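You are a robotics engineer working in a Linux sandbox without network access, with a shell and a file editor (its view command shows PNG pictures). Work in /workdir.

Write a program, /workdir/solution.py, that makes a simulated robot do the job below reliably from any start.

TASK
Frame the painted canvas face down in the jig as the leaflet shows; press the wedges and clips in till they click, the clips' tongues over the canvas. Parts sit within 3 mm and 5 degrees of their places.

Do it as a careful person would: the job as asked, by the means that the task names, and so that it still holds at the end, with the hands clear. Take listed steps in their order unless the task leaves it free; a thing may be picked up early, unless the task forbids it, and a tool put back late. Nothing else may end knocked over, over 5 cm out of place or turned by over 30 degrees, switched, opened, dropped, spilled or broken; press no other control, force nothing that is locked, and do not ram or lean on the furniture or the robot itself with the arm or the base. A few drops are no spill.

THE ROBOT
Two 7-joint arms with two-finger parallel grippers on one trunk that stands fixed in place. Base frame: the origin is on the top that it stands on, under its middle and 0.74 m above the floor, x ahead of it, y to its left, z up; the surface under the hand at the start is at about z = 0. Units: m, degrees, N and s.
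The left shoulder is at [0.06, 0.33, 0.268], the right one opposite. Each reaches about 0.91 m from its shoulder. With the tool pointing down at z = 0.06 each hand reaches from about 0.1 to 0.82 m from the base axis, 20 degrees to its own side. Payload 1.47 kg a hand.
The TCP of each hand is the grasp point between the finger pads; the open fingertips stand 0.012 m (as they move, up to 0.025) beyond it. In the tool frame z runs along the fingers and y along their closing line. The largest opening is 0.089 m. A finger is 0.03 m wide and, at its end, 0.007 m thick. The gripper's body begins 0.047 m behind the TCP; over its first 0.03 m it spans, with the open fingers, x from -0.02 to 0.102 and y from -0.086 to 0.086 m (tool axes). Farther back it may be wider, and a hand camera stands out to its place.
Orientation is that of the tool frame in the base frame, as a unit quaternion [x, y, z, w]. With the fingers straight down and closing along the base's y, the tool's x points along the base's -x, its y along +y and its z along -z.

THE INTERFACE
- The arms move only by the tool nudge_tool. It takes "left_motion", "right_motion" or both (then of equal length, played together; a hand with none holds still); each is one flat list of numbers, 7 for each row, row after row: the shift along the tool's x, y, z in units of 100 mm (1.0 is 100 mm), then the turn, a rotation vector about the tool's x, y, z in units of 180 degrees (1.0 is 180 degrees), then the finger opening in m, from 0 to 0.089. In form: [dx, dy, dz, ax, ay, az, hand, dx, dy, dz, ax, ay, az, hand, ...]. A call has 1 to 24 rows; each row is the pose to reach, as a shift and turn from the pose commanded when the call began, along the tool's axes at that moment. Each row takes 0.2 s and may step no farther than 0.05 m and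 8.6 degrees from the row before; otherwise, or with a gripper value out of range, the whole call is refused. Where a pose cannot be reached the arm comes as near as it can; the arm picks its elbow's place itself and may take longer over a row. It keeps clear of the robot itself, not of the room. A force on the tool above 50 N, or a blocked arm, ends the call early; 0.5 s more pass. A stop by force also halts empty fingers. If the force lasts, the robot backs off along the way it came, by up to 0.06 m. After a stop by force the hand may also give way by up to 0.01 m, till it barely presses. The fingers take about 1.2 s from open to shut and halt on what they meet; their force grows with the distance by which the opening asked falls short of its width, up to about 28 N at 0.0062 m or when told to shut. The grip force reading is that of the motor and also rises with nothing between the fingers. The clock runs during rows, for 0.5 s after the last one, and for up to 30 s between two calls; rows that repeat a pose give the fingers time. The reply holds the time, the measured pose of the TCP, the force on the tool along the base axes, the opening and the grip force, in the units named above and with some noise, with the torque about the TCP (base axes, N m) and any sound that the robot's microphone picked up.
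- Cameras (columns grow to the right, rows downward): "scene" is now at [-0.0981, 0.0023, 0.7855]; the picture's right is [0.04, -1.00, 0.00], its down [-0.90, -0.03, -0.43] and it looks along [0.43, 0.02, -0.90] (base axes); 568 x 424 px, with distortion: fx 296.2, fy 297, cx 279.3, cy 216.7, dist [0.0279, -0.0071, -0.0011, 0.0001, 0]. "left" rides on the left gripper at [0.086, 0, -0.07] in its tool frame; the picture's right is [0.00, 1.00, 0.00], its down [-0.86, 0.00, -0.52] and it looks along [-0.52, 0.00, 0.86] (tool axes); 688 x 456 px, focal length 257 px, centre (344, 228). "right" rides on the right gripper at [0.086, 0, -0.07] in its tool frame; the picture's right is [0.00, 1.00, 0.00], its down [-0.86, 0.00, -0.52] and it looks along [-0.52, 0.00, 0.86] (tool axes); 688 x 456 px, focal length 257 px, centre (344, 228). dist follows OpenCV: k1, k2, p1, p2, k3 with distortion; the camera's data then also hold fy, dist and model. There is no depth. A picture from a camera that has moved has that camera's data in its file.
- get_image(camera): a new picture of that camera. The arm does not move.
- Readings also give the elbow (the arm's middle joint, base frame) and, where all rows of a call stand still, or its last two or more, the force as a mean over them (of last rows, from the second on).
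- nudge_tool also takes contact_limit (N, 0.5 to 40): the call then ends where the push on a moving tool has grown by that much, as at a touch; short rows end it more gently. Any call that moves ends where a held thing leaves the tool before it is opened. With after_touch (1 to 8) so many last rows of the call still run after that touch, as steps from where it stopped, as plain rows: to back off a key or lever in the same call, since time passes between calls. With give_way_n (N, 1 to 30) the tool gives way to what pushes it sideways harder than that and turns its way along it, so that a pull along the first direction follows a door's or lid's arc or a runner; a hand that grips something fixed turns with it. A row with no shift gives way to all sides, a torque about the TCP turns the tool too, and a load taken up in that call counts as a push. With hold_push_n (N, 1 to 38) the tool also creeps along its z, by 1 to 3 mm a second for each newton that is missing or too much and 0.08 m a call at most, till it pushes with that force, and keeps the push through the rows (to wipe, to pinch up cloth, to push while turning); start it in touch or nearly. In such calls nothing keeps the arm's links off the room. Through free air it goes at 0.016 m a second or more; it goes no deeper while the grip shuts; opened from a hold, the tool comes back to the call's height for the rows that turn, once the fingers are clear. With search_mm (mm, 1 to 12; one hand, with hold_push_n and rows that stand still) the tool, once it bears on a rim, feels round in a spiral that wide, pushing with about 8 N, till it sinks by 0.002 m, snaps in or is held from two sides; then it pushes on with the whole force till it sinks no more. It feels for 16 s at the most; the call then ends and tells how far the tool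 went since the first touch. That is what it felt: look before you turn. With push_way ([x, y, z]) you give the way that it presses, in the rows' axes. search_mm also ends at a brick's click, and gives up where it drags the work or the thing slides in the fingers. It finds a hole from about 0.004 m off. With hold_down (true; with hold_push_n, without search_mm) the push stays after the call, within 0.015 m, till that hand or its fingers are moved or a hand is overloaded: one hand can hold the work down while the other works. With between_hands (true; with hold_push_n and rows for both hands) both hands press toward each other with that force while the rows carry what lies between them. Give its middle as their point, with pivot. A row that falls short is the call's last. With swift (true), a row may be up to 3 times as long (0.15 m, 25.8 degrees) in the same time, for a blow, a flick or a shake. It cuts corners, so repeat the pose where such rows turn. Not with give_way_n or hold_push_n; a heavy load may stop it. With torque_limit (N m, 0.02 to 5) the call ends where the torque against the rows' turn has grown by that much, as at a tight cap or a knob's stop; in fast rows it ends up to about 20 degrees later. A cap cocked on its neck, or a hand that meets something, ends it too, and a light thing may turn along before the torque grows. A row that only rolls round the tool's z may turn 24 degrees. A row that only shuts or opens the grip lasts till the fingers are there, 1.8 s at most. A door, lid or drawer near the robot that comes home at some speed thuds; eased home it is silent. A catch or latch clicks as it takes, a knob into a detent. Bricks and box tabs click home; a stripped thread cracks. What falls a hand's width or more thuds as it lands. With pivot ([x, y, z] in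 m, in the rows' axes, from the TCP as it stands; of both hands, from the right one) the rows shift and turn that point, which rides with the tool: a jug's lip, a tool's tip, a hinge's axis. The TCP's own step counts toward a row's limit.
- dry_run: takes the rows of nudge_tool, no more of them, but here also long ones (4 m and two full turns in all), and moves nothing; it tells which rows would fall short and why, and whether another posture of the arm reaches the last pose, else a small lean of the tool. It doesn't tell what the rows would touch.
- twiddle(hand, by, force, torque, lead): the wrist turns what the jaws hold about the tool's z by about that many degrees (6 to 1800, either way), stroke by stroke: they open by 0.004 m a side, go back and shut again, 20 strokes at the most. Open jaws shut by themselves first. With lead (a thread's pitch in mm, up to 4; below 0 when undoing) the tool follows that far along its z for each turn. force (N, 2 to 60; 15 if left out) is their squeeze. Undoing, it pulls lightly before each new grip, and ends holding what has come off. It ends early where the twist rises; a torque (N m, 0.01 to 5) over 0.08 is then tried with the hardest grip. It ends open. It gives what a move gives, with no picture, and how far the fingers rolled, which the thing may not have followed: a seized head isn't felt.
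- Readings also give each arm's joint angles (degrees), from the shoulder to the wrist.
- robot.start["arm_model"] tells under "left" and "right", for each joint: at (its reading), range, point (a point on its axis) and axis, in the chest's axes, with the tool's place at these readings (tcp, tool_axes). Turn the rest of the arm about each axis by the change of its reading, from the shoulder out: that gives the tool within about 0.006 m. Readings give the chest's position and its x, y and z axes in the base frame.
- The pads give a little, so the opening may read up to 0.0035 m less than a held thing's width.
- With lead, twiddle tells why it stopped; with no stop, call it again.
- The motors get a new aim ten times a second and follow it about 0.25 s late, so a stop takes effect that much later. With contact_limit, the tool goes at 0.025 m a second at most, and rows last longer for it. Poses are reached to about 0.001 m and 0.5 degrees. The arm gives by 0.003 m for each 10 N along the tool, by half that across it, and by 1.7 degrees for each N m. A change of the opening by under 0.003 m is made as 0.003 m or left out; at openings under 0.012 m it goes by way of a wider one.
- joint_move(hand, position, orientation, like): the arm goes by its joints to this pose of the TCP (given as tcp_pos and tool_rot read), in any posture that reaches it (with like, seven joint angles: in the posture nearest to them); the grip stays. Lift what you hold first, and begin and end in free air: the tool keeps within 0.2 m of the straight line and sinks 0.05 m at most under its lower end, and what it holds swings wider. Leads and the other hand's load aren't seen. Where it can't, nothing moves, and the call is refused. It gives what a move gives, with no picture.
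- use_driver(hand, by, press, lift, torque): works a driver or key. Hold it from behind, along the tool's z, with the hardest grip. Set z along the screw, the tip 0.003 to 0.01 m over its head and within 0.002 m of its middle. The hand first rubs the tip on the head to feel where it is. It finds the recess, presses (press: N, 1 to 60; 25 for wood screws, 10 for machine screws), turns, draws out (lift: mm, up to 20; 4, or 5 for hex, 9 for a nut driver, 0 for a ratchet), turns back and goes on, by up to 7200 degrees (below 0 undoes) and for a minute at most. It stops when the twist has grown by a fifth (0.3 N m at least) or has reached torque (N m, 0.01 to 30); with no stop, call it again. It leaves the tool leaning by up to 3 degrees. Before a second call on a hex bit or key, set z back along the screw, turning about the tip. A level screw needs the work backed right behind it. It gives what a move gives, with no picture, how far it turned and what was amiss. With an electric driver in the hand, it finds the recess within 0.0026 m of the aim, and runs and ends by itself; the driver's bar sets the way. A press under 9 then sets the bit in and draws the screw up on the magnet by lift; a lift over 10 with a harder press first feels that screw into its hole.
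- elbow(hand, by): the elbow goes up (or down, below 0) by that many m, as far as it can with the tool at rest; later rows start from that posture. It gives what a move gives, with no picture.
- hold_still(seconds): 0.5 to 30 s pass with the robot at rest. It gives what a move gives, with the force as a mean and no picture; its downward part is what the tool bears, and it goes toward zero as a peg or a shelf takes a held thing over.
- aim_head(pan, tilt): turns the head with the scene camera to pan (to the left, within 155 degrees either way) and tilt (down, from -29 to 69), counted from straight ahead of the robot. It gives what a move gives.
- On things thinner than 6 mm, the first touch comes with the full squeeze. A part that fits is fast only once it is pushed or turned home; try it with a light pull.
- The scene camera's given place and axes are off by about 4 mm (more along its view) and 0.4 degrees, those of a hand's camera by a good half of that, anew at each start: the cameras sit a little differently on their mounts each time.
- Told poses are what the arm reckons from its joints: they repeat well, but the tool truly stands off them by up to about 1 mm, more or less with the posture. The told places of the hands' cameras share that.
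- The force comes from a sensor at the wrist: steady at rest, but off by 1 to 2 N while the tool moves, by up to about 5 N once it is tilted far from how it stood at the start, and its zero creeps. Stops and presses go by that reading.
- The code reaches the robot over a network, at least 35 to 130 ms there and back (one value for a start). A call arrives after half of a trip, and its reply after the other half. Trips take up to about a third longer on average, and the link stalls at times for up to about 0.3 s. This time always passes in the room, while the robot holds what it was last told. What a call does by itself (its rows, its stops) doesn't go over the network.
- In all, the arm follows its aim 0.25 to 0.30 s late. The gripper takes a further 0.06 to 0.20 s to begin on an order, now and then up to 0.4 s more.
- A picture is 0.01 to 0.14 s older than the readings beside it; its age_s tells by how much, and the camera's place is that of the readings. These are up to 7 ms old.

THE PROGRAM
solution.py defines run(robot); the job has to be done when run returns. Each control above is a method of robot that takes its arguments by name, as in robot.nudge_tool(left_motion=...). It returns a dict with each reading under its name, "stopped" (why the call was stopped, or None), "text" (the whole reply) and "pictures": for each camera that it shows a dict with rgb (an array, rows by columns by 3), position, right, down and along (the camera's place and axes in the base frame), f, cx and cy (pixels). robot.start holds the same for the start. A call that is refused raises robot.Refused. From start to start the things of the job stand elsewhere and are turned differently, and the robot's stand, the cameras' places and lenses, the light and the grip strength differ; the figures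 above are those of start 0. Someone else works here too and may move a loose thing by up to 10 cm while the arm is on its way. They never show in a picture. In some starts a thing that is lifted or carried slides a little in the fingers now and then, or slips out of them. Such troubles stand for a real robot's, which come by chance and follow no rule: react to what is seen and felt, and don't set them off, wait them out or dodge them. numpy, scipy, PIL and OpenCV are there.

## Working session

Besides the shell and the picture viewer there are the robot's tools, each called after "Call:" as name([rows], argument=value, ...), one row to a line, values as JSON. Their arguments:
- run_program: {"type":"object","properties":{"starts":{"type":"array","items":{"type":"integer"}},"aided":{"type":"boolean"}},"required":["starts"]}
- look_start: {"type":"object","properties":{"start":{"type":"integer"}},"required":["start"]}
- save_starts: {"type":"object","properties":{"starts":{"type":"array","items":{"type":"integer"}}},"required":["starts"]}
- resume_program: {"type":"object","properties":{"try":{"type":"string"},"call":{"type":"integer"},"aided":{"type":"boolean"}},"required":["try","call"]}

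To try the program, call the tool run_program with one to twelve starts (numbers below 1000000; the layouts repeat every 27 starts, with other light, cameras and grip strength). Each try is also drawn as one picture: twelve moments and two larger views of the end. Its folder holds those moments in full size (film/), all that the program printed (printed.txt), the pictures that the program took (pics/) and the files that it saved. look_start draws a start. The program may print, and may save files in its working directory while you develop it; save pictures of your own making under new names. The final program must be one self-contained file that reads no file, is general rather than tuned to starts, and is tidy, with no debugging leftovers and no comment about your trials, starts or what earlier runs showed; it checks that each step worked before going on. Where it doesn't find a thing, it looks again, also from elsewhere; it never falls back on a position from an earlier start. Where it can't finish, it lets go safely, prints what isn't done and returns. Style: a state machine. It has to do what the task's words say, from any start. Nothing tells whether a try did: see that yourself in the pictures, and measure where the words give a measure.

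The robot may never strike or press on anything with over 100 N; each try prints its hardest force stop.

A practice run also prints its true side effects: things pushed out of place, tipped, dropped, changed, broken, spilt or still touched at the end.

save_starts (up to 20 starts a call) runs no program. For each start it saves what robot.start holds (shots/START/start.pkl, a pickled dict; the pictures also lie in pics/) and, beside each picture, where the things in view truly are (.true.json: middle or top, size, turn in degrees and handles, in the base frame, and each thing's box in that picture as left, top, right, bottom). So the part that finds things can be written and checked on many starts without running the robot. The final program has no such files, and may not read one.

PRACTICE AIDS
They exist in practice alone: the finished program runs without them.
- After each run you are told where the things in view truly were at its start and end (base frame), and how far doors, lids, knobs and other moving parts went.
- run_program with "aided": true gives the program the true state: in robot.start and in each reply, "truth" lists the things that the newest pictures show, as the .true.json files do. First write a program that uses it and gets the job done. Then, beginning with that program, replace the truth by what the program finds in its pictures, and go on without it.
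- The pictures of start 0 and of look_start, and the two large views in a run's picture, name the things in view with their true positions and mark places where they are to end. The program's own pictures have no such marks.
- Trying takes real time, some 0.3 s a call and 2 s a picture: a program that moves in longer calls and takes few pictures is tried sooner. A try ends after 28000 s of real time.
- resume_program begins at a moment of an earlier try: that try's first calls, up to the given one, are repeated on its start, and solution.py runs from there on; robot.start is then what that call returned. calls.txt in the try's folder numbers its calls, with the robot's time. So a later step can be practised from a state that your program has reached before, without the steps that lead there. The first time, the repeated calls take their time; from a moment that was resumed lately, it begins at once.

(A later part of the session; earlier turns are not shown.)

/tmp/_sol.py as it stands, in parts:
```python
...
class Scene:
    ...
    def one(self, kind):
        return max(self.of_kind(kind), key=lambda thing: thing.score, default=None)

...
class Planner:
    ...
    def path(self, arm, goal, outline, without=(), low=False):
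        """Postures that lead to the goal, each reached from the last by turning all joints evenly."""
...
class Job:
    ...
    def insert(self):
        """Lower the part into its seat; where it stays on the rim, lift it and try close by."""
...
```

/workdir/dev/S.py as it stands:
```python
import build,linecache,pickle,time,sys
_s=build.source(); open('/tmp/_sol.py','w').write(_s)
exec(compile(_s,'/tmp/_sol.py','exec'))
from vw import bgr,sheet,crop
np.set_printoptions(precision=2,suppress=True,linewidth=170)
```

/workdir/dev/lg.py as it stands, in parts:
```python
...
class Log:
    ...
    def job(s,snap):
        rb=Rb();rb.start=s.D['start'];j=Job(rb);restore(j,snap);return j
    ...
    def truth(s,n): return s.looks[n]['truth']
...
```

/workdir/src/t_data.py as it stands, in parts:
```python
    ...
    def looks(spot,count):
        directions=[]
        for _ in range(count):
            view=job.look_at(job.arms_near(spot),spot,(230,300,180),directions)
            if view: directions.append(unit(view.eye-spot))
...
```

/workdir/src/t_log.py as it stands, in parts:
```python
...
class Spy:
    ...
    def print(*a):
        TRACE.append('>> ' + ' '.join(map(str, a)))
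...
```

```bash
cd /workdir; cat src/d_arm.py src/f_plan.py
```

```text
# ------------------------------------------------------------------ the arms

SWIVELS = np.radians([0, 30, -30, 60, -60, 90, -90])
LINK_RADII = np.array([85, 65, 65, 75, 62, 60, 58, 56, 54, 54, 48, 48, 48], float)
HAND_BALLS, HAND_RADII = np.array([(0, 0, -110), (32.0, 0, -100), (0, 0, -20)]), np.array([60.0, 90.0, 60.0])
RADII = np.r_[LINK_RADII, HAND_RADII]
# How far the balls of one arm stay from those of the other; the robot itself insists on about this much.
ARM_GAPS = RADII[:, None] + RADII + 10
ARM_GAPS[:-2, :-2] = np.maximum(ARM_GAPS[:-2, :-2], 182)
ARM_GAPS[-3:, 0] = HAND_RADII + 140
OWN_GAPS = RADII[8:, None] + RADII[:2]      # the same between an arm's wrist and hand and its own shoulder
OWN_GAPS[-2, 0] = 205
DOWNWARD = turn(Y, 180)


class Arm:
    """One arm: its kinematics, its latest readings and the calls that move it."""

    def __init__(self, robot, name):
        self.robot, self.name = robot, name
        start = robot.start
        model, chest = start['arm_model'][name], np.array(start['chest position'])
        self.zero, self.limits = np.radians(model['at']), np.radians(model['range'])
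        self.pivots, self.axes = 1000 * (model['point'] + chest), unit(np.array(model['axis']))
        self.crosses = np.cross(np.eye(3), self.axes[:, None])
        self.zero_pose = make_pose(Rotation.from_matrix(np.transpose(model['tool_axes'])).as_matrix(),
                                   1000 * (model['tcp'] + chest))
        self.base, self.sense = self.pivots[0] * (1, 1, 0), np.sign(self.axes[0, 2])
        self.side = np.sign(self.base[1])
        self.error = np.zeros(3)        # how far the told TCP stands off the true one
        self.clicks, self.fell_short = 0, False
        self.note(start)
        self.aim = self.pose            # the pose that was last commanded; rows count from it
        self.asked = min(self.width, WIDEST)
        self.mount = inverse(self.pose) @ camera_pose(start['pictures'][name])
        self.correction, self.slack = np.eye(4), 10
        self.gains = white_balance(start['pictures'][name]['rgb'])
        self.home = self.postures(shift(300, 620 * self.side, 330) @ turn(Z, 180 + 50 * self.side) @ DOWNWARD)[0]

    def note(self, reply):
        self.reply = reply
        self.pose = make_pose(Rotation.from_quat(reply[self.name + '_tool_rot']).as_matrix(),
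                              1000 * np.array(reply[self.name + '_tcp_pos']) - self.error)
        self.joints = np.radians(reply[self.name + '_joint angles'])
        self.width = 1000 * reply[self.name + '_grip_width']
        self.force = np.array(reply[self.name + '_ft_force'])
        self.clicks += 'snap' in reply.get('heard', '') or 'click' in reply.get('heard', '')
        return reply

    def forward(self, joints):
        """The tool poses, joint pivots and joint axes for rows of joint angles in radians."""
        poses = np.tile(np.eye(4), (len(joints), 1, 1))
        rotation, offset = poses[:, :3, :3], poses[:, :3, 3]
        pivots, axes = [], []
        for angle, pivot, axis, cross in zip((joints - self.zero).T, self.pivots, self.axes, self.crosses):
            pivots.append(rotation @ pivot + offset)
            axes.append(rotation @ axis)
            angle = angle[:, None, None]
            rotation[:] = rotation @ (np.eye(3) + np.sin(angle) * cross + (1 - np.cos(angle)) * (cross @ cross))
            offset[:] = pivots[-1] - rotation @ pivot
        return poses @ self.zero_pose, np.stack(pivots, axis=1), np.stack(axes, axis=1)

    def solve(self, goals, seeds):
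        """Joint angles near the seeds, with the third joint kept, and whether each reaches its goal."""
        joints, moving = np.array(seeds, float), [0, 1, 3, 4, 5, 6]
        for _ in range(25):
            poses, pivots, axes = self.forward(joints)
            twists = np.cross(poses[:, :3, :3], goals[..., :3, :3], axis=-2).sum(axis=2) / 2
            error = np.c_[goals[..., :3, 3] - poses[:, :3, 3], 300 * twists]
            if np.abs(error).max() < 0.05:
                break
            rows = np.concatenate([np.cross(axes, poses[:, None, :3, 3] - pivots), 300 * axes], 2)[:, moving]
            step = np.linalg.solve(rows @ rows.transpose(0, 2, 1) + 30 * np.eye(6), rows @ error[..., None])[..., 0]
            joints[:, moving] += step / np.maximum(1, np.abs(step).max(axis=1, keepdims=True) / 0.5)
        facing = (poses[:, :3, :3] * goals[..., :3, :3]).sum(axis=(1, 2)) > 2
        return joints, facing & (np.abs(error).max(axis=1) < 0.5)

    def comfortable(self, joints):
        """Whether postures keep off the joint limits, the stretched elbow and the straight wrist."""
        margin = np.minimum(joints - self.limits[:, 0], self.limits[:, 1] - joints).min(axis=-1)
        return (margin > math.radians(5)) & (joints[..., 3] > 0.6) & (np.abs(joints[..., 5]) > 0.25)

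    def postures(self, goal):
        """The comfortable postures that put the tool at the goal, the upright elbow first."""
        wrist = apply(goal, (0, 0, -250)) - self.base
        upright = align(goal[:3, 2], -Z) @ goal
        bearing, heading = math.atan2(wrist[1], wrist[0]), math.atan2(-upright[0, 1], upright[1, 1])
        seeds = [(self.sense * bearing - 0.8 * swivel, 0, swivel, 2.2, 0, 0.9,
                  self.sense * (bearing - heading) + np.pi) for swivel in SWIVELS]
        joints, reached = self.solve(goal, seeds)
        joints = (joints + np.pi) % (2 * np.pi) - np.pi
        return joints[reached & self.comfortable(joints)]

    def balls(self, joints):
        """The tool poses, and the centres of balls that cover the links and then the hand."""
        poses, pivots, axes = self.forward(joints)
        shoulder, elbow, wrist = pivots[:, 1], pivots[:, 3], pivots[:, 4]
        back = axes[:, 4] * np.sign(((elbow - wrist) * axes[:, 4]).sum(axis=1, keepdims=True))
        centres = ([shoulder + share * (elbow - shoulder) for share in (0, 0.35, 0.7, 1)]
                   + [wrist + length * back for length in (320, 240, 160, 80)]
                   + [wrist + side * axes[:, 5] for side in (-35, 35)])
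        in_tool = np.r_[[(0, 0, -270), (0, 0, -225), (0, 0, -180)], HAND_BALLS]
        return poses, np.concatenate([np.stack(centres, axis=1), apply_many(poses, in_tool)], axis=1)

    def glide(self, *goals, step=20.0, rest=1, **options):
        """Move the tool in straight lines through the goals, in one call."""
        start, marks = inverse(self.aim), [np.zeros(6)]
        for goal in goals:
            first, last = marks[-1], untwist(start @ goal)
            count = max(np.linalg.norm((last - first)[:3]) / step, np.linalg.norm((last - first)[3:]) / 0.13, 1)
            count = min(math.ceil(count), (24 - rest) // len(goals))
            marks += [first + (last - first) * (k + 1) / count for k in range(count)]
        rows = [np.r_[mark[:3] / 100, mark[3:] / np.pi, self.asked / 1000] for mark in marks[1:] + marks[-1:] * rest]
        return self._call(self.robot.nudge_tool, goals[-1], **{self.name + '_motion': np.ravel(rows).tolist()}, **options)

    def swing(self, joints, pose, splits=2):
        """Go by the joints to a posture, which puts the tool at this pose; if refused, in shorter stages."""
        with contextlib.suppress(Trouble):
            return self._call(self.robot.joint_move, pose, hand=self.name,
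                              position=((pose[:3, 3] + self.error) / 1000).tolist(),
                              orientation=Rotation.from_matrix(pose[:3, :3]).as_quat().tolist(),
                              like=np.degrees(joints).tolist())
        if not splits:
            return self.glide(pose, contact_limit=10.0)
        halfway = (self.joints + joints) / 2
        reply = self.swing(halfway, self.forward(halfway[None])[0][0], splits - 1)
        return reply if reply['stopped'] else self.swing(joints, pose, splits - 1)

    def revise(self, error):
        """Take a newly measured offset of the told TCP into account."""
        self.error, self.pose, self.aim = self.error + error, shift(*-error) @ self.pose, shift(*-error) @ self.aim

    def grip(self, opening, rest=0):
        self.asked = float(np.clip(opening, 0, WIDEST))
        return self.glide(self.aim, rest=rest)

    def look(self):
        view = View(self, self.robot.get_image(camera=self.name)['pictures'][self.name])
        self.pose = view.tool
        return view

    def _call(self, control, goal, **arguments):
        try:
            reply = self.note(control(**arguments))
        except self.robot.Refused as refusal:
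            raise Trouble(f'the {self.name} arm refused a move: {refusal}') from refusal
        if reply['stopped']:
            way = goal[:3, 3] - self.aim[:3, 3]
            share = np.clip((self.pose[:3, 3] - self.aim[:3, 3]) @ way / max(way @ way, 1e-6), 0, 1)
            goal = self.aim @ twist(share * untwist(inverse(self.aim) @ goal))
        distance, angle = apart(self.pose, goal)
        self.aim = self.pose if distance > 1.5 or angle > 1 else goal
        self.fell_short = not reply['stopped'] and (distance > 3 or angle > 3)
        return reply


# ------------------------------------------------------------------ planning

HOVER = 48.0            # how far above a grip or a seat the hand stops to look
ELBOW_ROOM = 9.0        # how much wider than a part the fingers open around it
TRAVEL_MARGIN = 9.0
LEANS = (0, 15, -15, 25, -25, 35, -35, 50, -50, 60, -60)
ROLL_LEANS = (20, 13, 27, 34, 45, 56, 63, 70)


@dataclass(eq=False)
class Pinch:
    """Two opposite faces of a part that the pads can close on, and the patches that they must cover."""
    axis: np.ndarray
    centre: np.ndarray
    width: float
    patches: list
    cost: float = 0.0
    give: float = 0.0       # by how much the part may squash or turn narrower between the pads
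    rough: bool = False     # whether it serves only to move the part to another spot of the mat


def patch(xs, ys, zs):
    return box(*[np.linspace(values[0], values[-1], 12 if len(values) > 1 else 1) for values in (xs, ys, zs)])


def moulding_pinch(x, rough=False):
    return Pinch(Y, np.array([x, 15, 12]), BACK_WIDTH, [patch((x - 13, x + 13), (15,), (9, 17))], abs(x) / 15, 0, rough)


PINCHES = {
    'moulding': [moulding_pinch(x) for x in (0, -22, 22)],
    'canvas': [Pinch(q[:3, 0], apply(q, (59.2, 0, 12)), CANVAS_HALF - CANVAS_OPENING,
                     [apply(q, patch((59.2,), (-13, 13), (11, 17)))], give=14.0) for q in QUARTERS],
    'wedge': [Pinch(Y, 7.5 * Z, 11.6, [patch((x,), (0,), (0, 15)) for x in (-10.8, 10.8)]),
              Pinch(X, 7.5 * Z, 21.7, [patch((0,), (-5.8, 5.8), (0, 15))], 1.0)],
    'clip': [Pinch(Y, 6 * Z, 16.0, [patch((-8, 8), (0,), (0, 12))]),
             Pinch(X, np.array([10, 0, 7]), 36.0, [patch((10,), (-8, 8), zs) for zs in ((0, 12), (7.5, 10.4))], 0.5)],
}
# In a part's own frame: the height of whatever surrounds it in its seat, and how low fingers may go.
SEAT_RIM = {'moulding': LIP_TOP, 'canvas': BACK_TOP - LIP_TOP, 'wedge': BACK_TOP - POCKET_FLOOR, 'clip': 0.0}
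SEAT_FLOORS = {'moulding': (8.4,), 'canvas': (11.0,), 'wedge': (8.0, 5.5), 'clip': (1.2, -3.0)}


@dataclass(eq=False)
class Grip:
    """The tool's pose in a part's frame while it holds the part."""
    pose: np.ndarray
    pinch: Pinch
    short: float        # how far above its seat the part is when the fingertips reach the seat's rim
    cost: float

    @property
    def width(self):
        return self.pinch.width


@dataclass(eq=False)
class Move:
    """One pick and place: where the part goes, and the arm's postures above both ends."""
    thing: Thing
    arm: Arm
    grip: Grip
    target: np.ndarray
    seat: tuple
    pick: np.ndarray
    place: np.ndarray
    cost: float


def pad_places(pinch, rotation, floors):
    """Where the TCP goes so that the pads cover most of a pinch but keep above each (up, height), and that share.

    A rough pinch is also taken off the middle of the pads, which spares a neighbour on the other side.
    """
    across, along, tip = rotation[:, 0], rotation[:, 2], tip_reach(pinch.width)
    offsets = box(np.arange(-20, 20.1, 0.5), np.arange(-8, 14, 0.25))
    tips = pinch.centre + offsets @ np.array([across, along])
    cover = np.ones(len(tips))
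    for points in pinch.patches:
        local = (points - pinch.centre) @ np.c_[across, along]
        inside = (np.abs(local[:, 0] - offsets[:, :1]) < FINGER_HALF - 1) & (local[:, 1] < offsets[:, 1:] - 0.5)
        cover = np.minimum(cover, inside.mean(axis=1))
    for up, height in floors:
        cover[tips @ up - FINGER_HALF * abs(across @ up) < height] = 0
    merit = cover - 0.002 * np.abs(offsets[:, 0]) + 0.002 * np.minimum(offsets[:, 1], 8)
    for allowed in [offsets[:, 0] == side for side in range(-20, 21, 5)] if pinch.rough else [np.abs(offsets[:, 0]) <= 16]:
        best = np.argmax(merit + 2 * allowed)
        yield tips[best] - tip * along, cover[best]


def rough_pinches(kind, up):
    """Pinches that serve only to move a part aside: near a moulding's ends, across a small part anyhow."""
    shape = SHAPES[kind]
    if kind == 'moulding':
        yield from (moulding_pinch(x, rough=True) for x in (0, -45, 45, -60, 60))
    for heading in range(0, 180, 20) if kind in SMALL else ():
        frame = align(Z, up) @ turn(Z, heading)
        corners = apply(inverse(frame), shape.corners)
        middle, width = (corners.min(axis=0) + corners.max(axis=0)) / 2, np.ptp(corners[:, 0])
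        yield Pinch(frame[:3, 0], apply(frame, middle), width, [shape.skin[::9]], 0.0, width - 6, True)


def grips_between(kind, up_now, up_next, seated, rough):
    """The ways to hold a part that has one direction up when it is taken and another when it is put."""
    corners, grips = SHAPES[kind].corners, []
    for pinch in rough_pinches(kind, up_now) if rough else PINCHES[kind]:
        if max(abs(pinch.axis @ up_now), abs(pinch.axis @ up_next)) > 0.4:
            continue
        start, end = (unit(up - (up @ pinch.axis) * pinch.axis) for up in (up_now, up_next))
        roll = math.degrees(math.atan2(np.cross(start, end) @ pinch.axis, start @ end))
        if abs(roll) > 100:
            continue
        leans = [roll / 2 + lean for lean in LEANS] if abs(roll) < 50 else np.sign(roll) * np.array(ROLL_LEANS)
        for (rank, lean), floor in itertools.product(enumerate(leans), SEAT_FLOORS[kind] if seated else [None]):
            along = -apply(turn(pinch.axis, lean), start)
            rotation = np.c_[np.cross(pinch.axis, along), pinch.axis, along]
            floors = [(up, (corners @ up).min() + 1.2) for up in (start, end) if kind != 'clip' or up[2] < 0.95]
            if kind == 'moulding' or kind == 'clip' and start[2] > 0.95:
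                floors.append((Z, SEAT_FLOORS[kind][0]))
            for position, cover in pad_places(pinch, rotation, floors + [(Z, floor)] * seated):
                lowest = position[2] + tip_reach(pinch.width) * along[2] - FINGER_HALF * abs(rotation[2, 0])
                short = max(0.0, SEAT_RIM[kind] + 0.5 - lowest) * seated
                if cover > (0.15 if rough else 0.3):
                    cost = pinch.cost + 0.7 * ((rank + 1) // 2) + 6 * max(0, 0.45 + 0.4 * rough - cover) + 0.3 * short
                    grips += [Grip(make_pose(rotation, position) @ half, pinch, short, cost) for half in QUARTERS[::2]]
    return grips


class Planner:
    """Finds grips, postures and paths that keep the arms and their loads clear of everything."""

    def __init__(self, scene):
        self.scene, self.known_grips, self.sites = scene, {}, {}
        self.banned = []        # the arms' names and tool poses at which something went wrong
        self.set_aside = []     # the parts that had to be moved aside

    def link_room(self, arm, balls, solids, parked):
        """How far the links keep from the bench, the things, the other arm and their own shoulder."""
        other = next(each for each in self.scene.arms if each is not arm)
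        links = balls[:, 3:len(LINK_RADII)]
        room = (np.minimum(solids.distance(links), links[..., 2]) - LINK_RADII[3:]).min(axis=1)
        others = other.balls((other.home if parked else other.joints)[None])[1][0]
        between = np.linalg.norm(balls[:, 1:, None] - others, axis=3) - ARM_GAPS[1:]
        own = np.linalg.norm(balls[:, 8:, None] - balls[:, None, :2], axis=3) - OWN_GAPS
        return np.min([room, between.min(axis=(1, 2)), own.min(axis=(1, 2))], axis=0)

    def site(self, arm, tool, width, without=(), hover=HOVER):
        """The cost and posture for coming straight down to a tool pose, or None where the arm can't."""
        key = (arm.name, tool.round(2).tobytes(), width, tuple(without), hover)
        if key not in self.sites:
            self.sites[key] = self._site(arm, tool, width, without, hover)
        return self.sites[key]

    def _site(self, arm, tool, width, without, hover):
        if np.linalg.norm(tool[:2, 3] - arm.base[:2]) > 900 or any(
                name == arm.name and max(apart(tool, pose)) < 8 for name, pose in self.banned):
            return None
        points = apply(tool, np.concatenate([hand_points(width + gap, 3.5) for gap in {0, ELBOW_ROOM * (width > 0)}]))
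        points = points + np.array([0, 10, hover])[:, None, None] * Z
        near = [thing for thing in self.scene.things if thing not in without
                and np.linalg.norm(thing.middle - tool[:3, 3]) < thing.shape.radius + 230]
        firm = [thing for thing in near if thing.seat or thing.kind == 'jig' or self.scene.carries(thing, tool)]
        if points[..., 2].min() < 0.5 or any(thing.distance(points) < 0.2 for thing in firm):
            return None
        room = min([self.scene.fixed.distance(points).min() - 3]
                   + [thing.distance(points) - 4 * (thing.kind == 'leaflet') for thing in near if thing not in firm])
        low = arm.postures(tool) if room > 1.5 else []
        if not len(low):
            return None
        high, reached = arm.solve(shift(z=hover) @ tool, low)
        solids = self.scene.solids(without)
        links = np.minimum(*(self.link_room(arm, arm.balls(joints)[1], solids, True) for joints in (low, high)))
        costs = (np.abs(low[:, 2]) + 0.15 * np.maximum(12 - links, 0) + 0.35 * max(7 - room, 0)
                 + 3 * np.maximum(np.abs(low[:, 3] - 2.0) - 0.85, 0) + 3 * np.maximum(np.abs(low[:, 6]) - 2.7, 0))
        costs[~(reached & arm.comfortable(high) & (links > 0))] = np.inf
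        return (costs.min(), high[costs.argmin()]) if np.isfinite(costs.min()) else None

    def forget(self):
        self.sites = {}

    def grips(self, kind, pose, target, seated=False, rough=False):
        key = (kind, tuple(pose[2, :3].round(2)), tuple(target[2, :3].round(2)), seated, rough)
        if key not in self.known_grips:
            self.known_grips[key] = grips_between(kind, pose[2, :3], target[2, :3], seated, rough)
        return self.known_grips[key]

    def moves(self, thing, pose, targets, rough=False):
        """Every workable move of a part from a pose to one of the (target, seat, cost), the likeliest first."""
        trials = []
        for target, seat, cost in targets:
            grips = self.grips(thing.kind, pose, target, seat is not None, rough)
            tools = np.array([pose, target])[:, None] @ np.reshape([grip.pose for grip in grips], (-1, 4, 4))
            low_camera = np.maximum(-tools[..., 2, 0], 0).sum(axis=0)
            for arm in self.scene.arms:
                reach = np.linalg.norm(tools[..., :2, 3] - 250 * tools[..., :2, 2] - arm.base[:2], axis=-1)
                strain = np.maximum(np.abs(reach - 450) - 170, 0).sum(axis=0) / 50
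                trials += [(cost + grips[k].cost + 2 * low_camera[k], strain[k], arm, grips[k], target, seat)
                           for k in np.flatnonzero(reach.max(axis=0) < 800)]
        for cost, _, arm, grip, target, seat in sorted(trials, key=lambda trial: trial[0] + trial[1]):
            pick = self.site(arm, pose @ grip.pose, grip.width, [thing])
            place = pick and self.site(arm, shift(z=grip.short) @ target @ grip.pose, grip.width, [thing])
            if place:
                travel = np.abs(pick[1] - place[1]).max() / 8
                yield Move(thing, arm, grip, target, seat, pick[1], place[1], cost + pick[0] + place[0] + travel)

    def chain(self, thing, pose, seats, length):
        """The first of so many moves that bring a part from a pose into one of the seats, and their cost."""
        if length == 1:
            moves = itertools.islice(self.moves(thing, pose, seats), 12)
            return min(moves, key=lambda move: move.cost, default=None)
        if not any(self.site(arm, pose @ grip.pose, grip.width, [thing]) for arm in self.scene.arms
                   for grip in self.grips(thing.kind, pose, pose)):
            return None
        found, tried = [], []
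        for move in self.moves(thing, pose, self.scene.stations(thing, pose, length - 1)):
            if any(move.target is target for target in tried):
                continue
            tried.append(move.target)
            rest = self.chain(thing, move.target, seats, length - 1)
            if rest:
                move.cost += rest.cost + 1
                found.append(move)
            if len(found) >= (4 if length == 2 else 1) or len(tried) >= (30 if length == 2 else 8):
                break
        return min(found, key=lambda move: move.cost, default=None)

    def next_move(self, kind):
        """The handiest move that brings a loose part of this kind nearer to a seat, or None."""
        loose = sorted((thing for thing in self.scene.of_kind(kind) if thing.loose),
                       key=lambda thing: (thing.seat is None, thing.failures, -thing.score))
        for length in range(1, 5):
            moves = (self.chain(thing, thing.pose, self.scene.open_seats(thing), length) for thing in loose)
            moves = list(itertools.islice(filter(None, moves), 4 if length == 1 else 2))
            if moves:
                return min(moves, key=lambda move: move.cost + 3 * move.thing.failures)
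        hindering = [other for other in self.scene.things if other.loose and other.kind in PINCHES and other not in loose
                     and (other.perched or any(other.distance(thing.middle[None]) < 40 for thing in loose))]
        return next(filter(None, map(self.move_aside, loose + hindering)), None)

    def move_aside(self, thing):
        """A move to bare mat, by any grip at all, for a part that is hemmed in or is in the way."""
        if self.set_aside.count(thing) >= 3:
            return None
        up = max(RESTS.get(thing.kind, [Z]), key=lambda up: up @ thing.pose[2, :3])
        places = self.scene.mat_places(thing, [up])[:24]
        moves = itertools.islice(self.moves(thing, thing.pose, places, thing.kind != 'canvas'), 40)
        move = min(moves, key=lambda move: move.cost, default=None)
        self.set_aside += [thing] * (move is not None)
        return move

    def viewpoint(self, arm, spot, distances, avoid=()):
        """A posture from which the arm's camera sees a spot, from other directions than those to avoid."""
        solids, trials = self.scene.solids(), []
        for (rank, distance), slant, heading in itertools.product(enumerate(distances), (20, 0, 35), range(0, 360, 30)):
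            camera = (shift(*spot) @ turn(Z, heading) @ turn(X, 180 - slant) @ shift(z=-distance) @ turn(X, -11))
            tool = camera @ inverse(arm.mount)
            nearest = min([np.linalg.norm(unit(camera[:3, 3] - spot) - other) for other in avoid], default=1)
            wrist = np.linalg.norm(apply(tool, (0, 0, -250))[:2] - arm.base[:2])
            if wrist < 800 and not solids.hide((spot + 45 * Z)[None], camera[:3, 3])[0]:
                trials.append((rank + abs(slant - 20) / 25 + apart(tool, arm.pose)[1] / 150
                               + max(abs(wrist - 450) - 170, 0) / 60 + 4 * max(1 - 2 * nearest, 0), tool))
        for _, tool in sorted(trials, key=lambda trial: trial[0])[:70]:
            site = self._site(arm, tool, arm.asked, (), 0.0)
            if site and site[0] < 2.2 and self.room(arm, site[1][None], self.outline(arm), solids)[0] > TRAVEL_MARGIN:
                return site[1], tool
        return None

    @staticmethod
    def outline(arm, load=None):
        """Points over the hand and over the (shape, pose in the tool frame) that it carries."""
        points = [hand_points(max(arm.width, 0), 8)]
        if load:
            points += [apply(load[1], each[::len(each) // 150 + 1]) for each in (load[0].points, load[0].skin)]
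        return np.concatenate(points)

    def room(self, arm, joints, outline, solids):
        poses, balls = arm.balls(joints)
        points = apply_many(poses, outline)
        return np.minimum(np.minimum(solids.distance(points), points[..., 2]).min(axis=1),
                          self.link_room(arm, balls, solids, False) + TRAVEL_MARGIN)

    def path(self, arm, goal, outline, without=(), low=False):
        """Postures that lead to the goal, each reached from the last by turning all joints evenly."""
        shares = np.linspace(0, 1, 5)[:, None]
        seeds = arm.joints + shares * (goal - arm.joints)
        poses = arm.forward(seeds)[0]
        poses[:, 2, 3] = poses[0, 2, 3] + shares[:, 0] * (poses[-1, 2, 3] - poses[0, 2, 3])
        detours = [shift(x, 0, z) for x in (0, -70, -150, 70, 150) for z in (0, 30, 90, 200, 330)]
        vias, reached = arm.solve(np.concatenate([d @ poses for d in detours]), np.tile(seeds, (len(detours), 1)))
        nodes = np.r_[[arm.joints, goal], vias[reached & arm.comfortable(vias)]]
        solids = self.scene.obstacles(without)
        for margin in (TRAVEL_MARGIN, TRAVEL_MARGIN / 3):
            route = self._route(arm, nodes, lambda joints: self.room(arm, joints, outline, solids), margin, low)
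            if route:
                return nodes[route]
        raise Trouble(f'no clear path for the {arm.name} arm')

    @staticmethod
    def _route(arm, nodes, room, margin, low):
        """The shortest way from the first posture to the second by way of the others, or None."""
        places, rooms = arm.forward(nodes)[0][:, :3, 3], {}
        level = max(places[0, 2], places[1, 2])

        def room_at(node):
            if node not in rooms:
                rooms[node] = room(nodes[[node]])[0]
            return rooms[node]

        def length(a, b):
            return (np.abs(nodes[a] - nodes[b]).max() + np.linalg.norm(places[a] - places[b]) / 400 + 0.5
                    + max(places[b, 2] - level, 0) / (25 if low else 300))

        def is_free(a, b):
            if b > 1 and room_at(b) < margin:
                return False
            count = int(np.abs(nodes[a] - nodes[b]).max() / 0.1 + np.linalg.norm(places[a] - places[b]) / 25) + 3
            shares = np.linspace(0, 1, count)[:, None]
            joints = nodes[a] + shares * (nodes[b] - nodes[a])
            way = arm.forward(joints)[0][:, :3, 3]
            stray = way - places[a] - shares * (places[b] - places[a])
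            if (np.linalg.norm(stray, axis=1).max() > 140 or way[:, 2].min() < way[[0, -1], 2].min() - 30
                    or low and stray[:, 2].max() > 25):
                return False
            # Next to an end that is itself in a tight place, less room will do.
            needs = [room_at(end) - 1 + np.linalg.norm(way - places[end], axis=1) / 8 for end in (a, b)]
            return (room(joints) > np.minimum(margin, np.min(needs, axis=0))).all()

        queue, came_from, checks = [(0.0, 0.0, 0, 0)], {}, 0
        while queue and checks < 1500:
            _, cost, node, before = heapq.heappop(queue)
            checks += node not in came_from
            if node in came_from or node and not is_free(before, node):
                continue
            came_from[node] = before
            if node == 1:
                route = [1]
                while came_from[route[-1]]:
                    route.append(came_from[route[-1]])
                return route[::-1]
            for other in set(range(1, len(nodes))) - set(came_from):
                total = cost + length(node, other)
                heapq.heappush(queue, (total + (length(other, 1) if other > 1 else 0), total, other, node))
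        return None
```

```bash
cd /workdir; cat src/t_log.py src/t_data.py src/t_x.py; cat dev/lg.py; cat dev/t46.py dev/t50.py dev/ts.sh; ls runs
```

```text
import pickle, time, copy, os, functools, traceback
np.set_printoptions(precision=2, suppress=True, linewidth=170)
TRACE, LOOKS = [], []
class Spy:
    def __init__(self, robot):
        self._r, self.n, self.start, self.Refused, self.truth = robot, 0, robot.start, robot.Refused, None
    def __getattr__(self, name):
        if name.startswith('_'): raise AttributeError(name)
        f = getattr(self._r, name)
        def call(**k):
            self.n += 1
            try:
                r = f(**k)
            except self.Refused as e:
                TRACE.append('%d %s REFUSED %s' % (self.n, name, e)); raise
            self.truth = r.get('truth', self.truth)
            if name != 'get_image':
                h = k.get('hand') or ('left' if 'left_motion' in k else 'right')
                o = {a: b for a, b in k.items() if 'motion' not in a and a not in ('hand', 'position', 'orientation', 'like')}
                extra = {a: b for a, b in r.items() if not a.startswith(('left', 'right', 'chest', 'head', 'stopped')) and a not in ('t', 'text', 'pictures', 'truth', 'stopped')}
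                TRACE.append('%d t%.0f %s %s %s p%s F%s w%.1f %s %s' % (self.n, r['t'], name[:5], h[0], ' '.join('%s=%s' % (a[:4], b) for a, b in o.items()), (1000 * np.array(r[h + '_tcp_pos'])).round(1), np.round(r[h + '_ft_force'], 1), 1000 * r[h + '_grip_width'], ('TOUCH' if 'as was asked' in (r['stopped'] or '') else r['stopped'] or ''), extra or ''))
                if os.environ.get('TXT') or 'click' in r['text'] or 'thud' in r['text'] or 'search_mm' in k: TRACE.append('   TXT ' + ' | '.join(l for l in r['text'].split('\n') if not l.startswith(('left_', 'right_', 'chest', 'head', 't:')) and 'truth' not in l)[:500])
            return r
        return call
def snapshot(job):
    arms = {a.name: {k: copy.deepcopy(v) for k, v in a.__dict__.items() if k not in ('robot', 'reply')} for a in job.arms}
    things = [dict(t.__dict__) for t in job.scene.things]
    m = job.move and dict(job.move.__dict__, thing=job.scene.things.index(job.move.thing) if job.move.thing in job.scene.things else None, arm=job.move.arm.name, grip=dict(job.move.grip.__dict__, pinch=dict(job.move.grip.pinch.__dict__)))
    rest = {k: v for k, v in job.__dict__.items() if k not in ('arms', 'scene', 'planner', 'views', 'move', 'leads') and not callable(v)}
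    return copy.deepcopy(dict(arms=arms, things=things, move=m, rest=rest, on_mat=job.scene.on_mat, lost=[dict(t.__dict__) for t in job.scene.lost], leads=[dict(t.__dict__) for t in job.leads], banned=job.planner.banned))
def ungrip(g):
    p = Pinch(**g['pinch']) if 'pinch' in g else Pinch(Y, Z, g['width'], [])
    return Grip(g['pose'], p, g['short'], g['cost'])
def restore(job, s):
    s = copy.deepcopy(s)
    for a in job.arms: a.__dict__.update(s['arms'][a.name])
    job.scene.things = []
    for t in s['things']:
        x = Thing(t['kind'], t['pose']); x.__dict__.update(t); job.scene.things.append(x)
    job.scene.lost = [Thing(**t) for t in s.get('lost', [])]; job.planner.banned = s.get('banned', []); job.leads = [Thing(**t) for t in s.get('leads', [])]
    job.scene.on_mat = s['on_mat']; job.__dict__.update(s['rest'])
    m = s['move']
    job.move = m and m['thing'] is not None and Move(**dict(m, thing=job.scene.things[m['thing']], arm=next(a for a in job.arms if a.name == m['arm']), grip=ungrip(m['grip']))) or None
STATES = "survey calibrate choose search approach grasp carry sight feel set_down insert square release press check inspect leave recover put_back give_up nudge clear drag".split()
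def d6(a,b): return untwist(inverse(a)@b)*[1,1,1,57.3,57.3,57.3]
def run(robot):
    global print
    spy, states, t0 = Spy(robot), [], time.process_time()
    resume = None
    for each in globals().get('RESUMES', []):
        s = [x for x in pickle.load(open('/workdir/runs/%s/log.pkl' % each[0], 'rb'))['states'] if x[0] == each[1]][0][2]
        if all(np.abs(np.degrees(s['arms'][h]['joints']) - robot.start[h + '_joint angles']).max() < 0.35 for h in ('left', 'right')): resume = each
    if resume:
        old = pickle.load(open('/workdir/runs/%s/log.pkl' % resume[0], 'rb'))
        now, spy.start = robot.start, old['start']
    job = Job(spy)
    real_print = print
    def print(*a):
        TRACE.append('>> ' + ' '.join(map(str, a)))
    if globals().get('PATCH'): PATCH(job)
    look = Arm.look
    def spied(arm):
        s = snapshot(job); v = look(arm)
        LOOKS.append(dict(n=spy.n, state=states[-1][1], arm=arm.name, told=v.told, opening=v.opening, focal=v.focal, centre=v.centre, snap=s, truth=spy.truth))
        TRACE.append('%d look %s' % (spy.n, arm.name))
        return v
    Arm.look = spied
    def wrap(name, f):
        @functools.wraps(f)
        def state():
            states.append((spy.n, name, snapshot(job))); m = job.move
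            TRACE.append('== %s @%d cpu%.0f' % (name, spy.n, time.process_time() - t0) + (' %s %s->%s %s w%.0f cost%.1f' % (m.thing.kind, m.thing.middle.round(), m.seat or m.target[:2, 3].round(), m.arm.name, m.grip.width, m.cost) if name == 'approach' else ''))
            if globals().get('STOP') and STOP(job, name): return None
            return f()
        return state
    for name in STATES:
        if hasattr(job, name): setattr(job, name, wrap(name, getattr(job, name)))
    first = job.survey
    if resume:
        n, name, s = [x for x in old['states'] if x[0] == resume[1] and (len(resume) < 3 or x[1] == resume[2])][0]
        print('resumed', resume); restore(job, s); spy.n = n; first = getattr(job, name)
        for a in job.arms: a.note(now); a.aim = a.__dict__.get("aim") if "aim" in s["arms"][a.name] else a.pose
    try:
        job.run(first)
    except Exception:
        print(traceback.format_exc())
    states.append((spy.n, 'choose', snapshot(job)))
    open('trace.txt', 'w').write('\n'.join(TRACE) + '\n')
    pickle.dump(dict(looks=LOOKS, states=states, start=spy.start), open('log.pkl', 'wb'))
    real_print('\n'.join(l[3:160] for l in TRACE if l.startswith('>> ') and ('Not done' in l or 'Trouble' in l or 'Traceback' in l or 'done' in l))[-900:])
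    real_print('calls', spy.n, 'looks', len(LOOKS), 'cpu', round(time.process_time() - t0), 'troubles', job.troubles)
RESUMES=[('031_start4',122,'choose'),('031_start15',131,'choose'),('031_start19',164,'choose'),('031_start23',201,'choose'),('031_start4',272,'choose'),('031_start15',245,'choose'),('031_start23',396,'choose'),('031_start19',298,'choose')]
def PATCH(job):
    rng=np.random.default_rng(int(time.time()))
    def looks(spot,count):
        directions=[]
        for _ in range(count):
            view=job.look_at(job.arms_near(spot),spot,(230,300,180),directions)
            if view: directions.append(unit(view.eye-spot))
    def choose():
        job.move=job.site=None;job.planner.forget();mid=job.scene.one('jig').middle*(1,1,0)
        for t in [t for t in job.scene.things if t.kind in SMALL and t.loose and t.failures<2]:
            xy=mid+rng.uniform(-100,100,3)*(1,1,0)
            targets=[(shift(*xy[:2],36)@turn(Z,h)@resting(t.kind,t.pose[2,:3]),None,0) for h in range(0,360,45)]
            job.move=next(job.planner.moves(t,t.pose,targets),None)
            if job.move: return job.approach
        looks(mid,4)
        return job.leave
    def sight():
        m=job.move;arm=m.arm;d=unit(rng.normal(size=3)*(1,1,0));spot=m.thing.middle*(1,1,0)
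        job.held=None;job.scene.things.remove(m.thing);arm.asked=m.grip.width+20
        if d[0]>0.5 and spot[0]>300: d=-d
        arm.glide(shift(*50*d)@arm.aim,step=rng.uniform(10,30),rest=3)
        arm.look();looks(spot,2)
        return job.choose
    job.choose,job.sight=choose,sight
    def observe(view,wanted=None,sought=None,f=job.scene.observe):
        k=list(job.scene.things);f(view,wanted);job.scene.things=[t for t in job.scene.things if t in k or np.abs(t.middle-job.scene.one('jig').middle)[:2].max()>160]
    job.scene.observe=observe
def STOP(job,name): return job.troubles>8 or job.sweeps>1 or job.plans>90
from tr import *
from PIL import Image
exec(open('/workdir/src/t_log.py').read().split('STATES =')[0].replace('np.set_printoptions','#'))
class Log:
    def __init__(s,run):
        s.dir=sorted(glob.glob('/workdir/runs/%s*'%run))[0]; s.D=pickle.load(open(s.dir+'/log.pkl','rb'))
        s.looks={l['n']:l for l in s.D['looks']}
        s.files=sorted(glob.glob(s.dir+'/pics/*_left.png')+glob.glob(s.dir+'/pics/*_right.png'),key=lambda f:int(os.path.basename(f).split('_')[0]))
        s.files=[f for f in s.files if not os.path.basename(f).startswith('000_')][-len(s.looks):]
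        s.files=dict(zip(s.looks,s.files))
    def job(s,snap):
        rb=Rb();rb.start=s.D['start'];j=Job(rb);restore(j,snap);return j
    def state(s,n,name=None):
        return s.job([x for x in s.D['states'] if x[0]==n and name in (None,x[1])][0][2])
    def at(s,n,job=None):
        l=s.looks[n];j=job or s.job(l['snap']);a=next(a for a in j.arms if a.name==l['arm'])
        cam=l['told']@a.mount;a.pose=shift(*-a.error)@l['told'];a.width=l['opening']
        pic=dict(rgb=np.array(Image.open(s.files[n]).convert('RGB')),right=cam[:3,0],down=cam[:3,1],along=cam[:3,2],position=cam[:3,3]/1000,f=l['focal'],cx=l['centre'][0]+.5,cy=l['centre'][1]+.5)
        return j,View(a,pic)
    def after(s,n):
        return s.job([x for x in s.D['states'] if x[0]>=n][0][2])
    def truth(s,n): return s.looks[n]['truth']
def zoom(view,things,centre,half=60,scale=5,screens=(),dots=True):
    c=view.project(np.asarray(centre,float))[0];u0,v0=int(c[0]-half),int(c[1]-half)
    im=cv2.warpAffine(bgr(dict(rgb=view.rgb)),np.array([[scale,0,(.5-u0)*scale-.5],[0,scale,(.5-v0)*scale-.5]]),(int(2*half*scale),)*2,flags=cv2.INTER_CUBIC)
    im=(255*(im/255.)**0.7).astype(np.uint8)
    for t in things if dots else []:
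        e=match_edges(view,t.shape,t.pose,2,screens)
        if len(e.points):
            for u,v in (view.project(e.points)[0]+.5-(u0,v0))*scale: cv2.circle(im,(int(u),int(v)),1,(255,255,0),-1)
    return im
def d6(a,b): return untwist(inverse(a)@b)*[1,1,1,57.3,57.3,57.3]
from lg import *
L=Log('031_start0')
for n in L.looks:
    if n<233: continue
    j,v=L.at(n)
    if not v.shows(np.array([[290,30,20.]]),())[0]: continue
    t=time.time();k=len(j.scene.things);j.scene.observe(v,sought='wedge');print(n,v.eye.round(),[(t.kind,t.middle.round(),t.pose[2,:3].round(1),round(t.score,2),t.perched) for t in j.scene.things if t.kind=='wedge' and t.loose],round(time.time()-t,1))
from lg import *
ims=[]
for r in ('032','034','035','036','037','038'):
    L=Log(r);n=list(L.looks)[-2];j,v=L.at(n);c=j.scene.one('jig').middle+15*Z
    h=int(150*v.focal/np.linalg.norm(v.eye-c));ims.append(cv2.resize(zoom(v,[],c,half=h,scale=2,dots=False),(520,520)))
cv2.imwrite('../pics/a.png',np.vstack([np.hstack(ims[:3]),np.hstack(ims[3:])]))
print([t for t in L.truth(n) if 'clip' in t['name']][0])
#!/bin/bash
# very compact log: approaches, troubles, odd numbers
python3 - "$@" <<'P'
import sys,glob,re
for r in sys.argv[1:]:
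  for f in sorted(glob.glob('/workdir/runs/%s/trace.txt'%r)):
    out=[];ns=0
    for l in open(f):
        l=l.strip()
        if l.startswith('== search'): ns+=1;continue
        m=re.match(r"== approach @(\d+) cpu\d+ (\w+) \[ *(-?\d+)\. +(-?\d+)\..*?\]->(.*) (\w+) w(\d+) cost(.*)",l)
        if m or 'Trouble' in l or 'Not done' in l or 'Error' in l:
            if ns: out.append(' S%d'%ns);ns=0
        if m:
            t=m[5];t=t[2:4]+t[-2] if t[0]=='(' else 'mat'
            out.append(' |%s %s(%s,%s)>%s %s%s c%s'%(m[1],m[2][:2],m[3],m[4],t,m[6][0],m[7] if m[2] in('clip','wedge') else '',m[8]))
        elif l.startswith('>> gap'):
            g=l.split(')')[1].split()
            if int(g[0]): out.append(' t'+g[0])
        elif l.startswith('>> feel'):
            if abs(float(l.split()[2]))>1.8: out.append(' f'+l.split()[2])
        elif l.startswith('>> put False'): out.append(' PUT?')
        elif l.startswith(('>> 32','>> 38')): out.append(' N'+l[3:5])
        elif 'Trouble' in l or 'Not done' in l or 'Error' in l: out.append(' !'+l.replace('>> Trouble: the ','')[:45])
        elif 'heard' in l and 'snap' not in l: out.append(' h:'+l.split('heard')[1][3:25])
    print(f.split('/')[3],''.join(out),'S%d'%ns if ns else '')
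P
001_start0
004_start1
005_start1
006_start0
006_start22
007_start1
008_start1
009_start1
010_start1
011_start1
012_start1
013_start1
014_start1
015_start1
016_start1
017_start1
018_start1
019_start1
020_start1
020_start2
020_start3
021_start1
022_start1
023_start1
024_start1
024_start11
024_start13
024_start15
024_start16
024_start4
024_start5
024_start9
025_start21
026_start0
027_start1
027_start15
027_start19
027_start23
027_start4
027_start9
028_start4
029_start4
030_start4
031_start0
031_start15
031_start19
031_start2
031_start23
031_start4
032_start4
033_start15
034_start19
035_start23
036_start4
037_start19
038_start23
```

```bash
cd /workdir; grep -H -B4 "left the tool" runs/0{20,21,22,23,24,25,26,27,28,29,30,31}*/trace.txt | grep -v "look" | cut -c1-190 | tail -70; cat dev/tr.py | head -40
```

```text
runs/024_start13/trace.txt-351 t619 nudge l cont=3.0 p[273.3 520.4  40. ] F[0.6 0.3 0.6] w24.8  
runs/024_start13/trace.txt-352 t621 nudge l  p[274.1 520.3  39.9] F[ 0.4 -0.1  0.5] w15.9  
runs/024_start13/trace.txt-== carry @352 cpu48
runs/024_start13/trace.txt-353 t622 nudge l  p[273.7 520.2  70.4] F[ 0.2  0.2 -0.5] w15.9  
runs/024_start13/trace.txt:354 t624 joint l  p[371.2 408.   81.9] F[ 1.7 -1.1  1. ] w0.0 stopped (left hand): the held thing left the tool; the commanded pose is now the measured one 
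--
runs/031_start0/trace.txt-228 t409 nudge r cont=3.0 p[ 322.1 -179.4   33.3] F[0.3 0.2 0.3] w20.5  
runs/031_start0/trace.txt-229 t410 nudge r  p[ 322.  -179.4   33.3] F[0.1 0.1 0.5] w12.1  
runs/031_start0/trace.txt-== carry @229 cpu47
runs/031_start0/trace.txt-230 t411 nudge r  p[ 321.7 -179.9   63.6] F[ 0.2  0.2 -0.2] w12.1  
runs/031_start0/trace.txt:231 t413 joint r  p[227.   75.9 100.7] F[-1.2  0.6  0.1] w0.0 stopped (right hand): the held thing left the tool; the commanded pose is now the measured one 
from S import *
import json,os,glob
class Rb:
    class Refused(Exception): pass
def truth_pose(t):
    n=t['name'];c=np.array(t['centre'])*1000;y=t['yaw']
    B=shift(c[0],c[1],t['foot_top_z'][0]*1000)@turn(Z,y)
    if n=='frame molding': return 'moulding',B@shift(0,-18.5,0)
    if n=='corner wedge': return 'wedge',B@turn(Z,45)
    if n=='painted canvas': return 'canvas',B
    if n=='felt pad': return 'pad',B
    if n=='clip block': return 'block',B@turn(Z,90)
    if n=='framing leaflet': return 'leaflet',B@turn(Z,90)@shift(-95,0,0)
    if n=='canvas clip': return 'clip',B
    return n,B
def start_views(k):
    rb=Rb(); rb.start=pickle.load(open('/workdir/shots/%d/start.pkl'%k,'rb'))
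    out=[]
    for n in ('left','right'):
        a=Arm(rb,n); out.append(View(a,rb.start['pictures'][n]))
    T={}
    for f in glob.glob('/workdir/shots/%d/pics/*.true.json'%k):
        for t in json.load(open(f))['things']: T[(t['name'],tuple(t['centre']))]=t
    return out,list(T.values())
def draw(view,things,scale=1.0,screens=()):
    im=cv2.resize(bgr(dict(rgb=view.rgb)),None,fx=scale,fy=scale,interpolation=cv2.INTER_CUBIC)
    for t in things:
        e=match_edges(view,t.shape,t.pose,2,screens)
        if not len(e.points): continue
        uv=(view.project(e.points)[0]+.5)*scale
        for u,v in uv.astype(int): im[min(v,im.shape[0]-1),min(u,im.shape[1]-1)]=(255,255,0)
        cv2.putText(im,'%s %.2f'%(t.kind[:2],t.score),tuple(uv.min(0).astype(int)),0,0.4,(0,255,255))
    return im
def compare(scene,T):
    out=[];used=set()
    for t in T:
        k,P=truth_pose(t)
        if k not in SHAPES or k=='pad': continue
        c=np.array(t['centre'])*1000 if k!='leaflet' else apply(P,SHAPES[k].middle)
        cand=sorted(scene.of_kind(k),key=lambda x:np.linalg.norm((x.middle-c)[:2]))grep: runs/021*/trace.txt: No such file or directory
grep: runs/022*/trace.txt: No such file or directory
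grep: runs/023*/trace.txt: No such file or directory
grep: runs/025*/trace.txt: No such file or directory
grep: runs/026*/trace.txt: No such file or directory
grep: runs/028*/trace.txt: No such file or directory
grep: runs/029*/trace.txt: No such file or directory
grep: runs/030*/trace.txt: No such file or directory
```

```bash
cd /workdir; for f in runs/0{24,27,31}*/trace.txt; do grep -H -B3 "not in the fingers\|not held as" $f | cut -c1-170; done | tail -50; cat dev/S.py; python3 - <<'P'
import sys; sys.path.insert(0,'/workdir/dev')
import os; os.chdir('/workdir/dev')
from lg import *
for r in ('032','034','035','036','037','038'):
    L=Log(r);n=list(L.looks)[-1]
    j=L.job(L.looks[n]['snap']);c=j.scene.one('jig').middle
    print(r,c.round(),list(L.looks))
    T={}
    for m in list(L.looks)[-4:]:
        for t in L.truth(m) or []:
            if t['name'] in('canvas clip','corner wedge'): T[tuple(np.round(t['centre'],3))]=t
    for t in T.values():
        if np.abs(np.array(t['centre'][:2])*1000-c[:2]).max()<170: print('  ',t['name'],np.round(np.array(t['centre'])*1000),t.get('tilt'),t['yaw'],t['foot_top_z'])
print(t)
P
```

```text
runs/024_start1/trace.txt-233 t455 nudge l  p[195.2 265.6  69.4] F[-0.8  0.3 -0.5] w30.8  
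runs/024_start1/trace.txt-234 t458 nudge l cont=3.0 p[195.5 265.7  35.8] F[-1.1  0.6 -0.8] w30.8  
runs/024_start1/trace.txt-235 t460 nudge l  p[195.4 265.7  35.8] F[-1.2  0.7 -0.7] w0.0  
runs/024_start1/trace.txt:>> Trouble: the wedge is not in the fingers
runs/024_start13/trace.txt-== carry @352 cpu48
runs/024_start13/trace.txt-353 t622 nudge l  p[273.7 520.2  70.4] F[ 0.2  0.2 -0.5] w15.9  
runs/024_start13/trace.txt-354 t624 joint l  p[371.2 408.   81.9] F[ 1.7 -1.1  1. ] w0.0 stopped (left hand): the held thing left the tool; the commanded pose is now the 
runs/024_start13/trace.txt:>> Trouble: the clip is not in the fingers
runs/031_start0/trace.txt-128 t222 nudge l  p[393.2 298.6  66.1] F[ 0.3  0.7 -0.6] w20.5  
runs/031_start0/trace.txt-129 t226 nudge l cont=3.0 p[393.3 298.9  33.1] F[ 0.4  0.7 -0.2] w20.5  
runs/031_start0/trace.txt-130 t227 nudge l  p[393.3 298.9  33.1] F[ 0.3  0.7 -0.1] w0.0  
runs/031_start0/trace.txt:>> Trouble: the wedge is not in the fingers
--
runs/031_start0/trace.txt-== carry @229 cpu47
runs/031_start0/trace.txt-230 t411 nudge r  p[ 321.7 -179.9   63.6] F[ 0.2  0.2 -0.2] w12.1  
runs/031_start0/trace.txt-231 t413 joint r  p[227.   75.9 100.7] F[-1.2  0.6  0.1] w0.0 stopped (right hand): the held thing left the tool; the commanded pose is now the 
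runs/031_start0/trace.txt:>> Trouble: the wedge is not in the fingers
runs/031_start2/trace.txt-171 t307 nudge l  p[523.4 287.2  66.5] F[-0.4  0.2  0.2] w20.9  
runs/031_start2/trace.txt-172 t310 nudge l cont=3.0 p[523.7 287.2  32.7] F[-0.6 -0.1 -0.1] w20.9  
runs/031_start2/trace.txt-173 t312 nudge l  p[523.7 287.2  32.8] F[-0.6 -0.2  0.1] w0.0  
runs/031_start2/trace.txt:>> Trouble: the wedge is not in the fingers
runs/031_start4/trace.txt-421 t775 nudge r  p[281.7  97.6  62.4] F[ 0.1  0.3 -0.3] w44.9  
runs/031_start4/trace.txt-422 t778 nudge r cont=3.0 p[281.9  98.   29.4] F[-0.1  0.3 -0.2] w44.9  
runs/031_start4/trace.txt-423 t780 nudge r  p[281.9  98.   29.3] F[-0.1  0.3 -0.1] w0.0  
runs/031_start4/trace.txt:>> Trouble: the clip is not in the fingers
import build,linecache,pickle,time,sys
_s=build.source(); open('/tmp/_sol.py','w').write(_s)
exec(compile(_s,'/tmp/_sol.py','exec'))
from vw import bgr,sheet,crop
np.set_printoptions(precision=2,suppress=True,linewidth=170)
032 [ 305. -101.   10.] [125, 133, 135, 137, 143, 150, 152, 154, 159, 166, 168, 170, 176, 184, 186, 188, 191, 198, 200, 202, 206, 213, 215, 217, 219, 221, 223, 225]
   canvas clip [ 273. -104.   22.] 180 -150.0 [0.012, 0.033]
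   corner wedge [ 216. -131.   37.] 0 -45.0 [0.029, 0.044]
   canvas clip [254. -69.  20.] 90 -4.0 [0.012, 0.028]
   corner wedge [ 313. -137.   18.] 90 -32.0 [0.001, 0.035]
   corner wedge [ 309. -188.   37.] 0 -45.0 [0.029, 0.044]
   canvas clip [ 249. -136.   30.] 90 27.0 [0.012, 0.048]
034 [255. -49.  10.] [169, 177, 179, 181, 185, 192, 194, 196, 202, 210, 212, 214, 218, 225, 227, 229, 234, 241, 243, 245, 249, 258, 260, 262, 264, 268, 271, 273, 275, 277]
   corner wedge [208. -28.  20.] 180 -155.0 [0.012, 0.027]
   corner wedge [247. -79.  20.] 0 134.0 [0.012, 0.027]
   corner wedge [248. -58.  20.] 0 136.0 [0.012, 0.027]
   canvas clip [312. -49.  17.] 30 9.0 [-0.001, 0.034]
   corner wedge [342. -91.  37.] 0 -45.0 [0.029, 0.044]
   canvas clip [189.  58.  29.] 49 -45.0 [0.009, 0.05]
035 [ 305. -100.   10.] [204, 211, 213, 215, 221, 228, 230, 232, 235, 242, 244, 246, 252, 260, 262, 264, 268, 276, 278, 280, 283, 290, 292, 294, 300, 308, 310, 312, 316, 323, 325, 327, 329, 331, 333, 335]
   canvas clip [365. -73.  24.] 40 -118.0 [0.006, 0.042]
   canvas clip [292. -48.  20.] 62 -132.0 [0.008, 0.032]
   corner wedge [280. -70.  20.] 0 135.0 [0.012, 0.027]
   canvas clip [283. -99.  22.] 180 133.0 [0.012, 0.033]
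   corner wedge [ 283. -156.   20.] 0 1.0 [0.012, 0.027]
   canvas clip [257. -55.  22.] 180 137.0 [0.012, 0.033]
036 [ 305. -101.   10.] [275, 282, 284, 286, 291, 298, 300, 302, 308, 315, 317, 319, 322, 324, 326, 328, 330]
   corner wedge [ 216. -190.   27.] 0 90.0 [0.019, 0.034]
   canvas clip [ 392. -159.   41.] 89 0.0 [0.029, 0.054]
   corner wedge [ 394. -189.   27.] 0 -180.0 [0.019, 0.034]
   corner wedge [216. -12.  27.] 0 1.0 [0.019, 0.034]
   corner wedge [394. -12.  27.] 0 90.0 [0.019, 0.034]
   canvas clip [339. -69.  36.] 39 -100.0 [0.017, 0.055]
037 [255. -49.  10.] [303, 310, 312, 314, 320, 327, 329, 331, 338, 346, 348]
   corner wedge [344.  39.  27.] 0 -90.0 [0.019, 0.034]
   corner wedge [ 344. -139.   27.] 0 0.0 [0.019, 0.034]
   corner wedge [ 166. -140.   27.] 0 -90.0 [0.019, 0.034]
   canvas clip [287. -76.  39.] 90 178.0 [0.023, 0.054]
   corner wedge [167.  38.  27.] 0 0.0 [0.019, 0.034]
   canvas clip [172. -47.  43.] 166 122.0 [0.029, 0.058]
038 [ 305. -100.   10.] [400, 408, 410, 412, 415, 422, 424, 426, 429, 436, 438, 440, 443, 449, 457, 459, 461, 463, 465, 467, 469]
   corner wedge [ 217. -189.   27.] 0 -91.0 [0.019, 0.034]
   canvas clip [329. -72.  29.] 41 -88.0 [0.012, 0.046]
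   corner wedge [ 395. -189.   27.] 0 180.0 [0.019, 0.034]
   canvas clip [252. -53.  44.] 90 -155.0 [0.036, 0.052]
   corner wedge [394. -11.  27.] 0 -90.0 [0.019, 0.034]
   canvas clip [ 286. -122.   33.] 180 75.0 [0.023, 0.044]
   corner wedge [216. -11.  27.] 0 0.0 [0.019, 0.034]
   canvas clip [311. -85.  31.] 90 -61.0 [0.023, 0.039]
{'name': 'canvas clip', 'centre': [0.311, -0.085, 0.031], 'size': [0.016, 0.036, 0.02], 'yaw': -61.0, 'tilt': 90, 'foot_top_z': [0.023, 0.039]}
```

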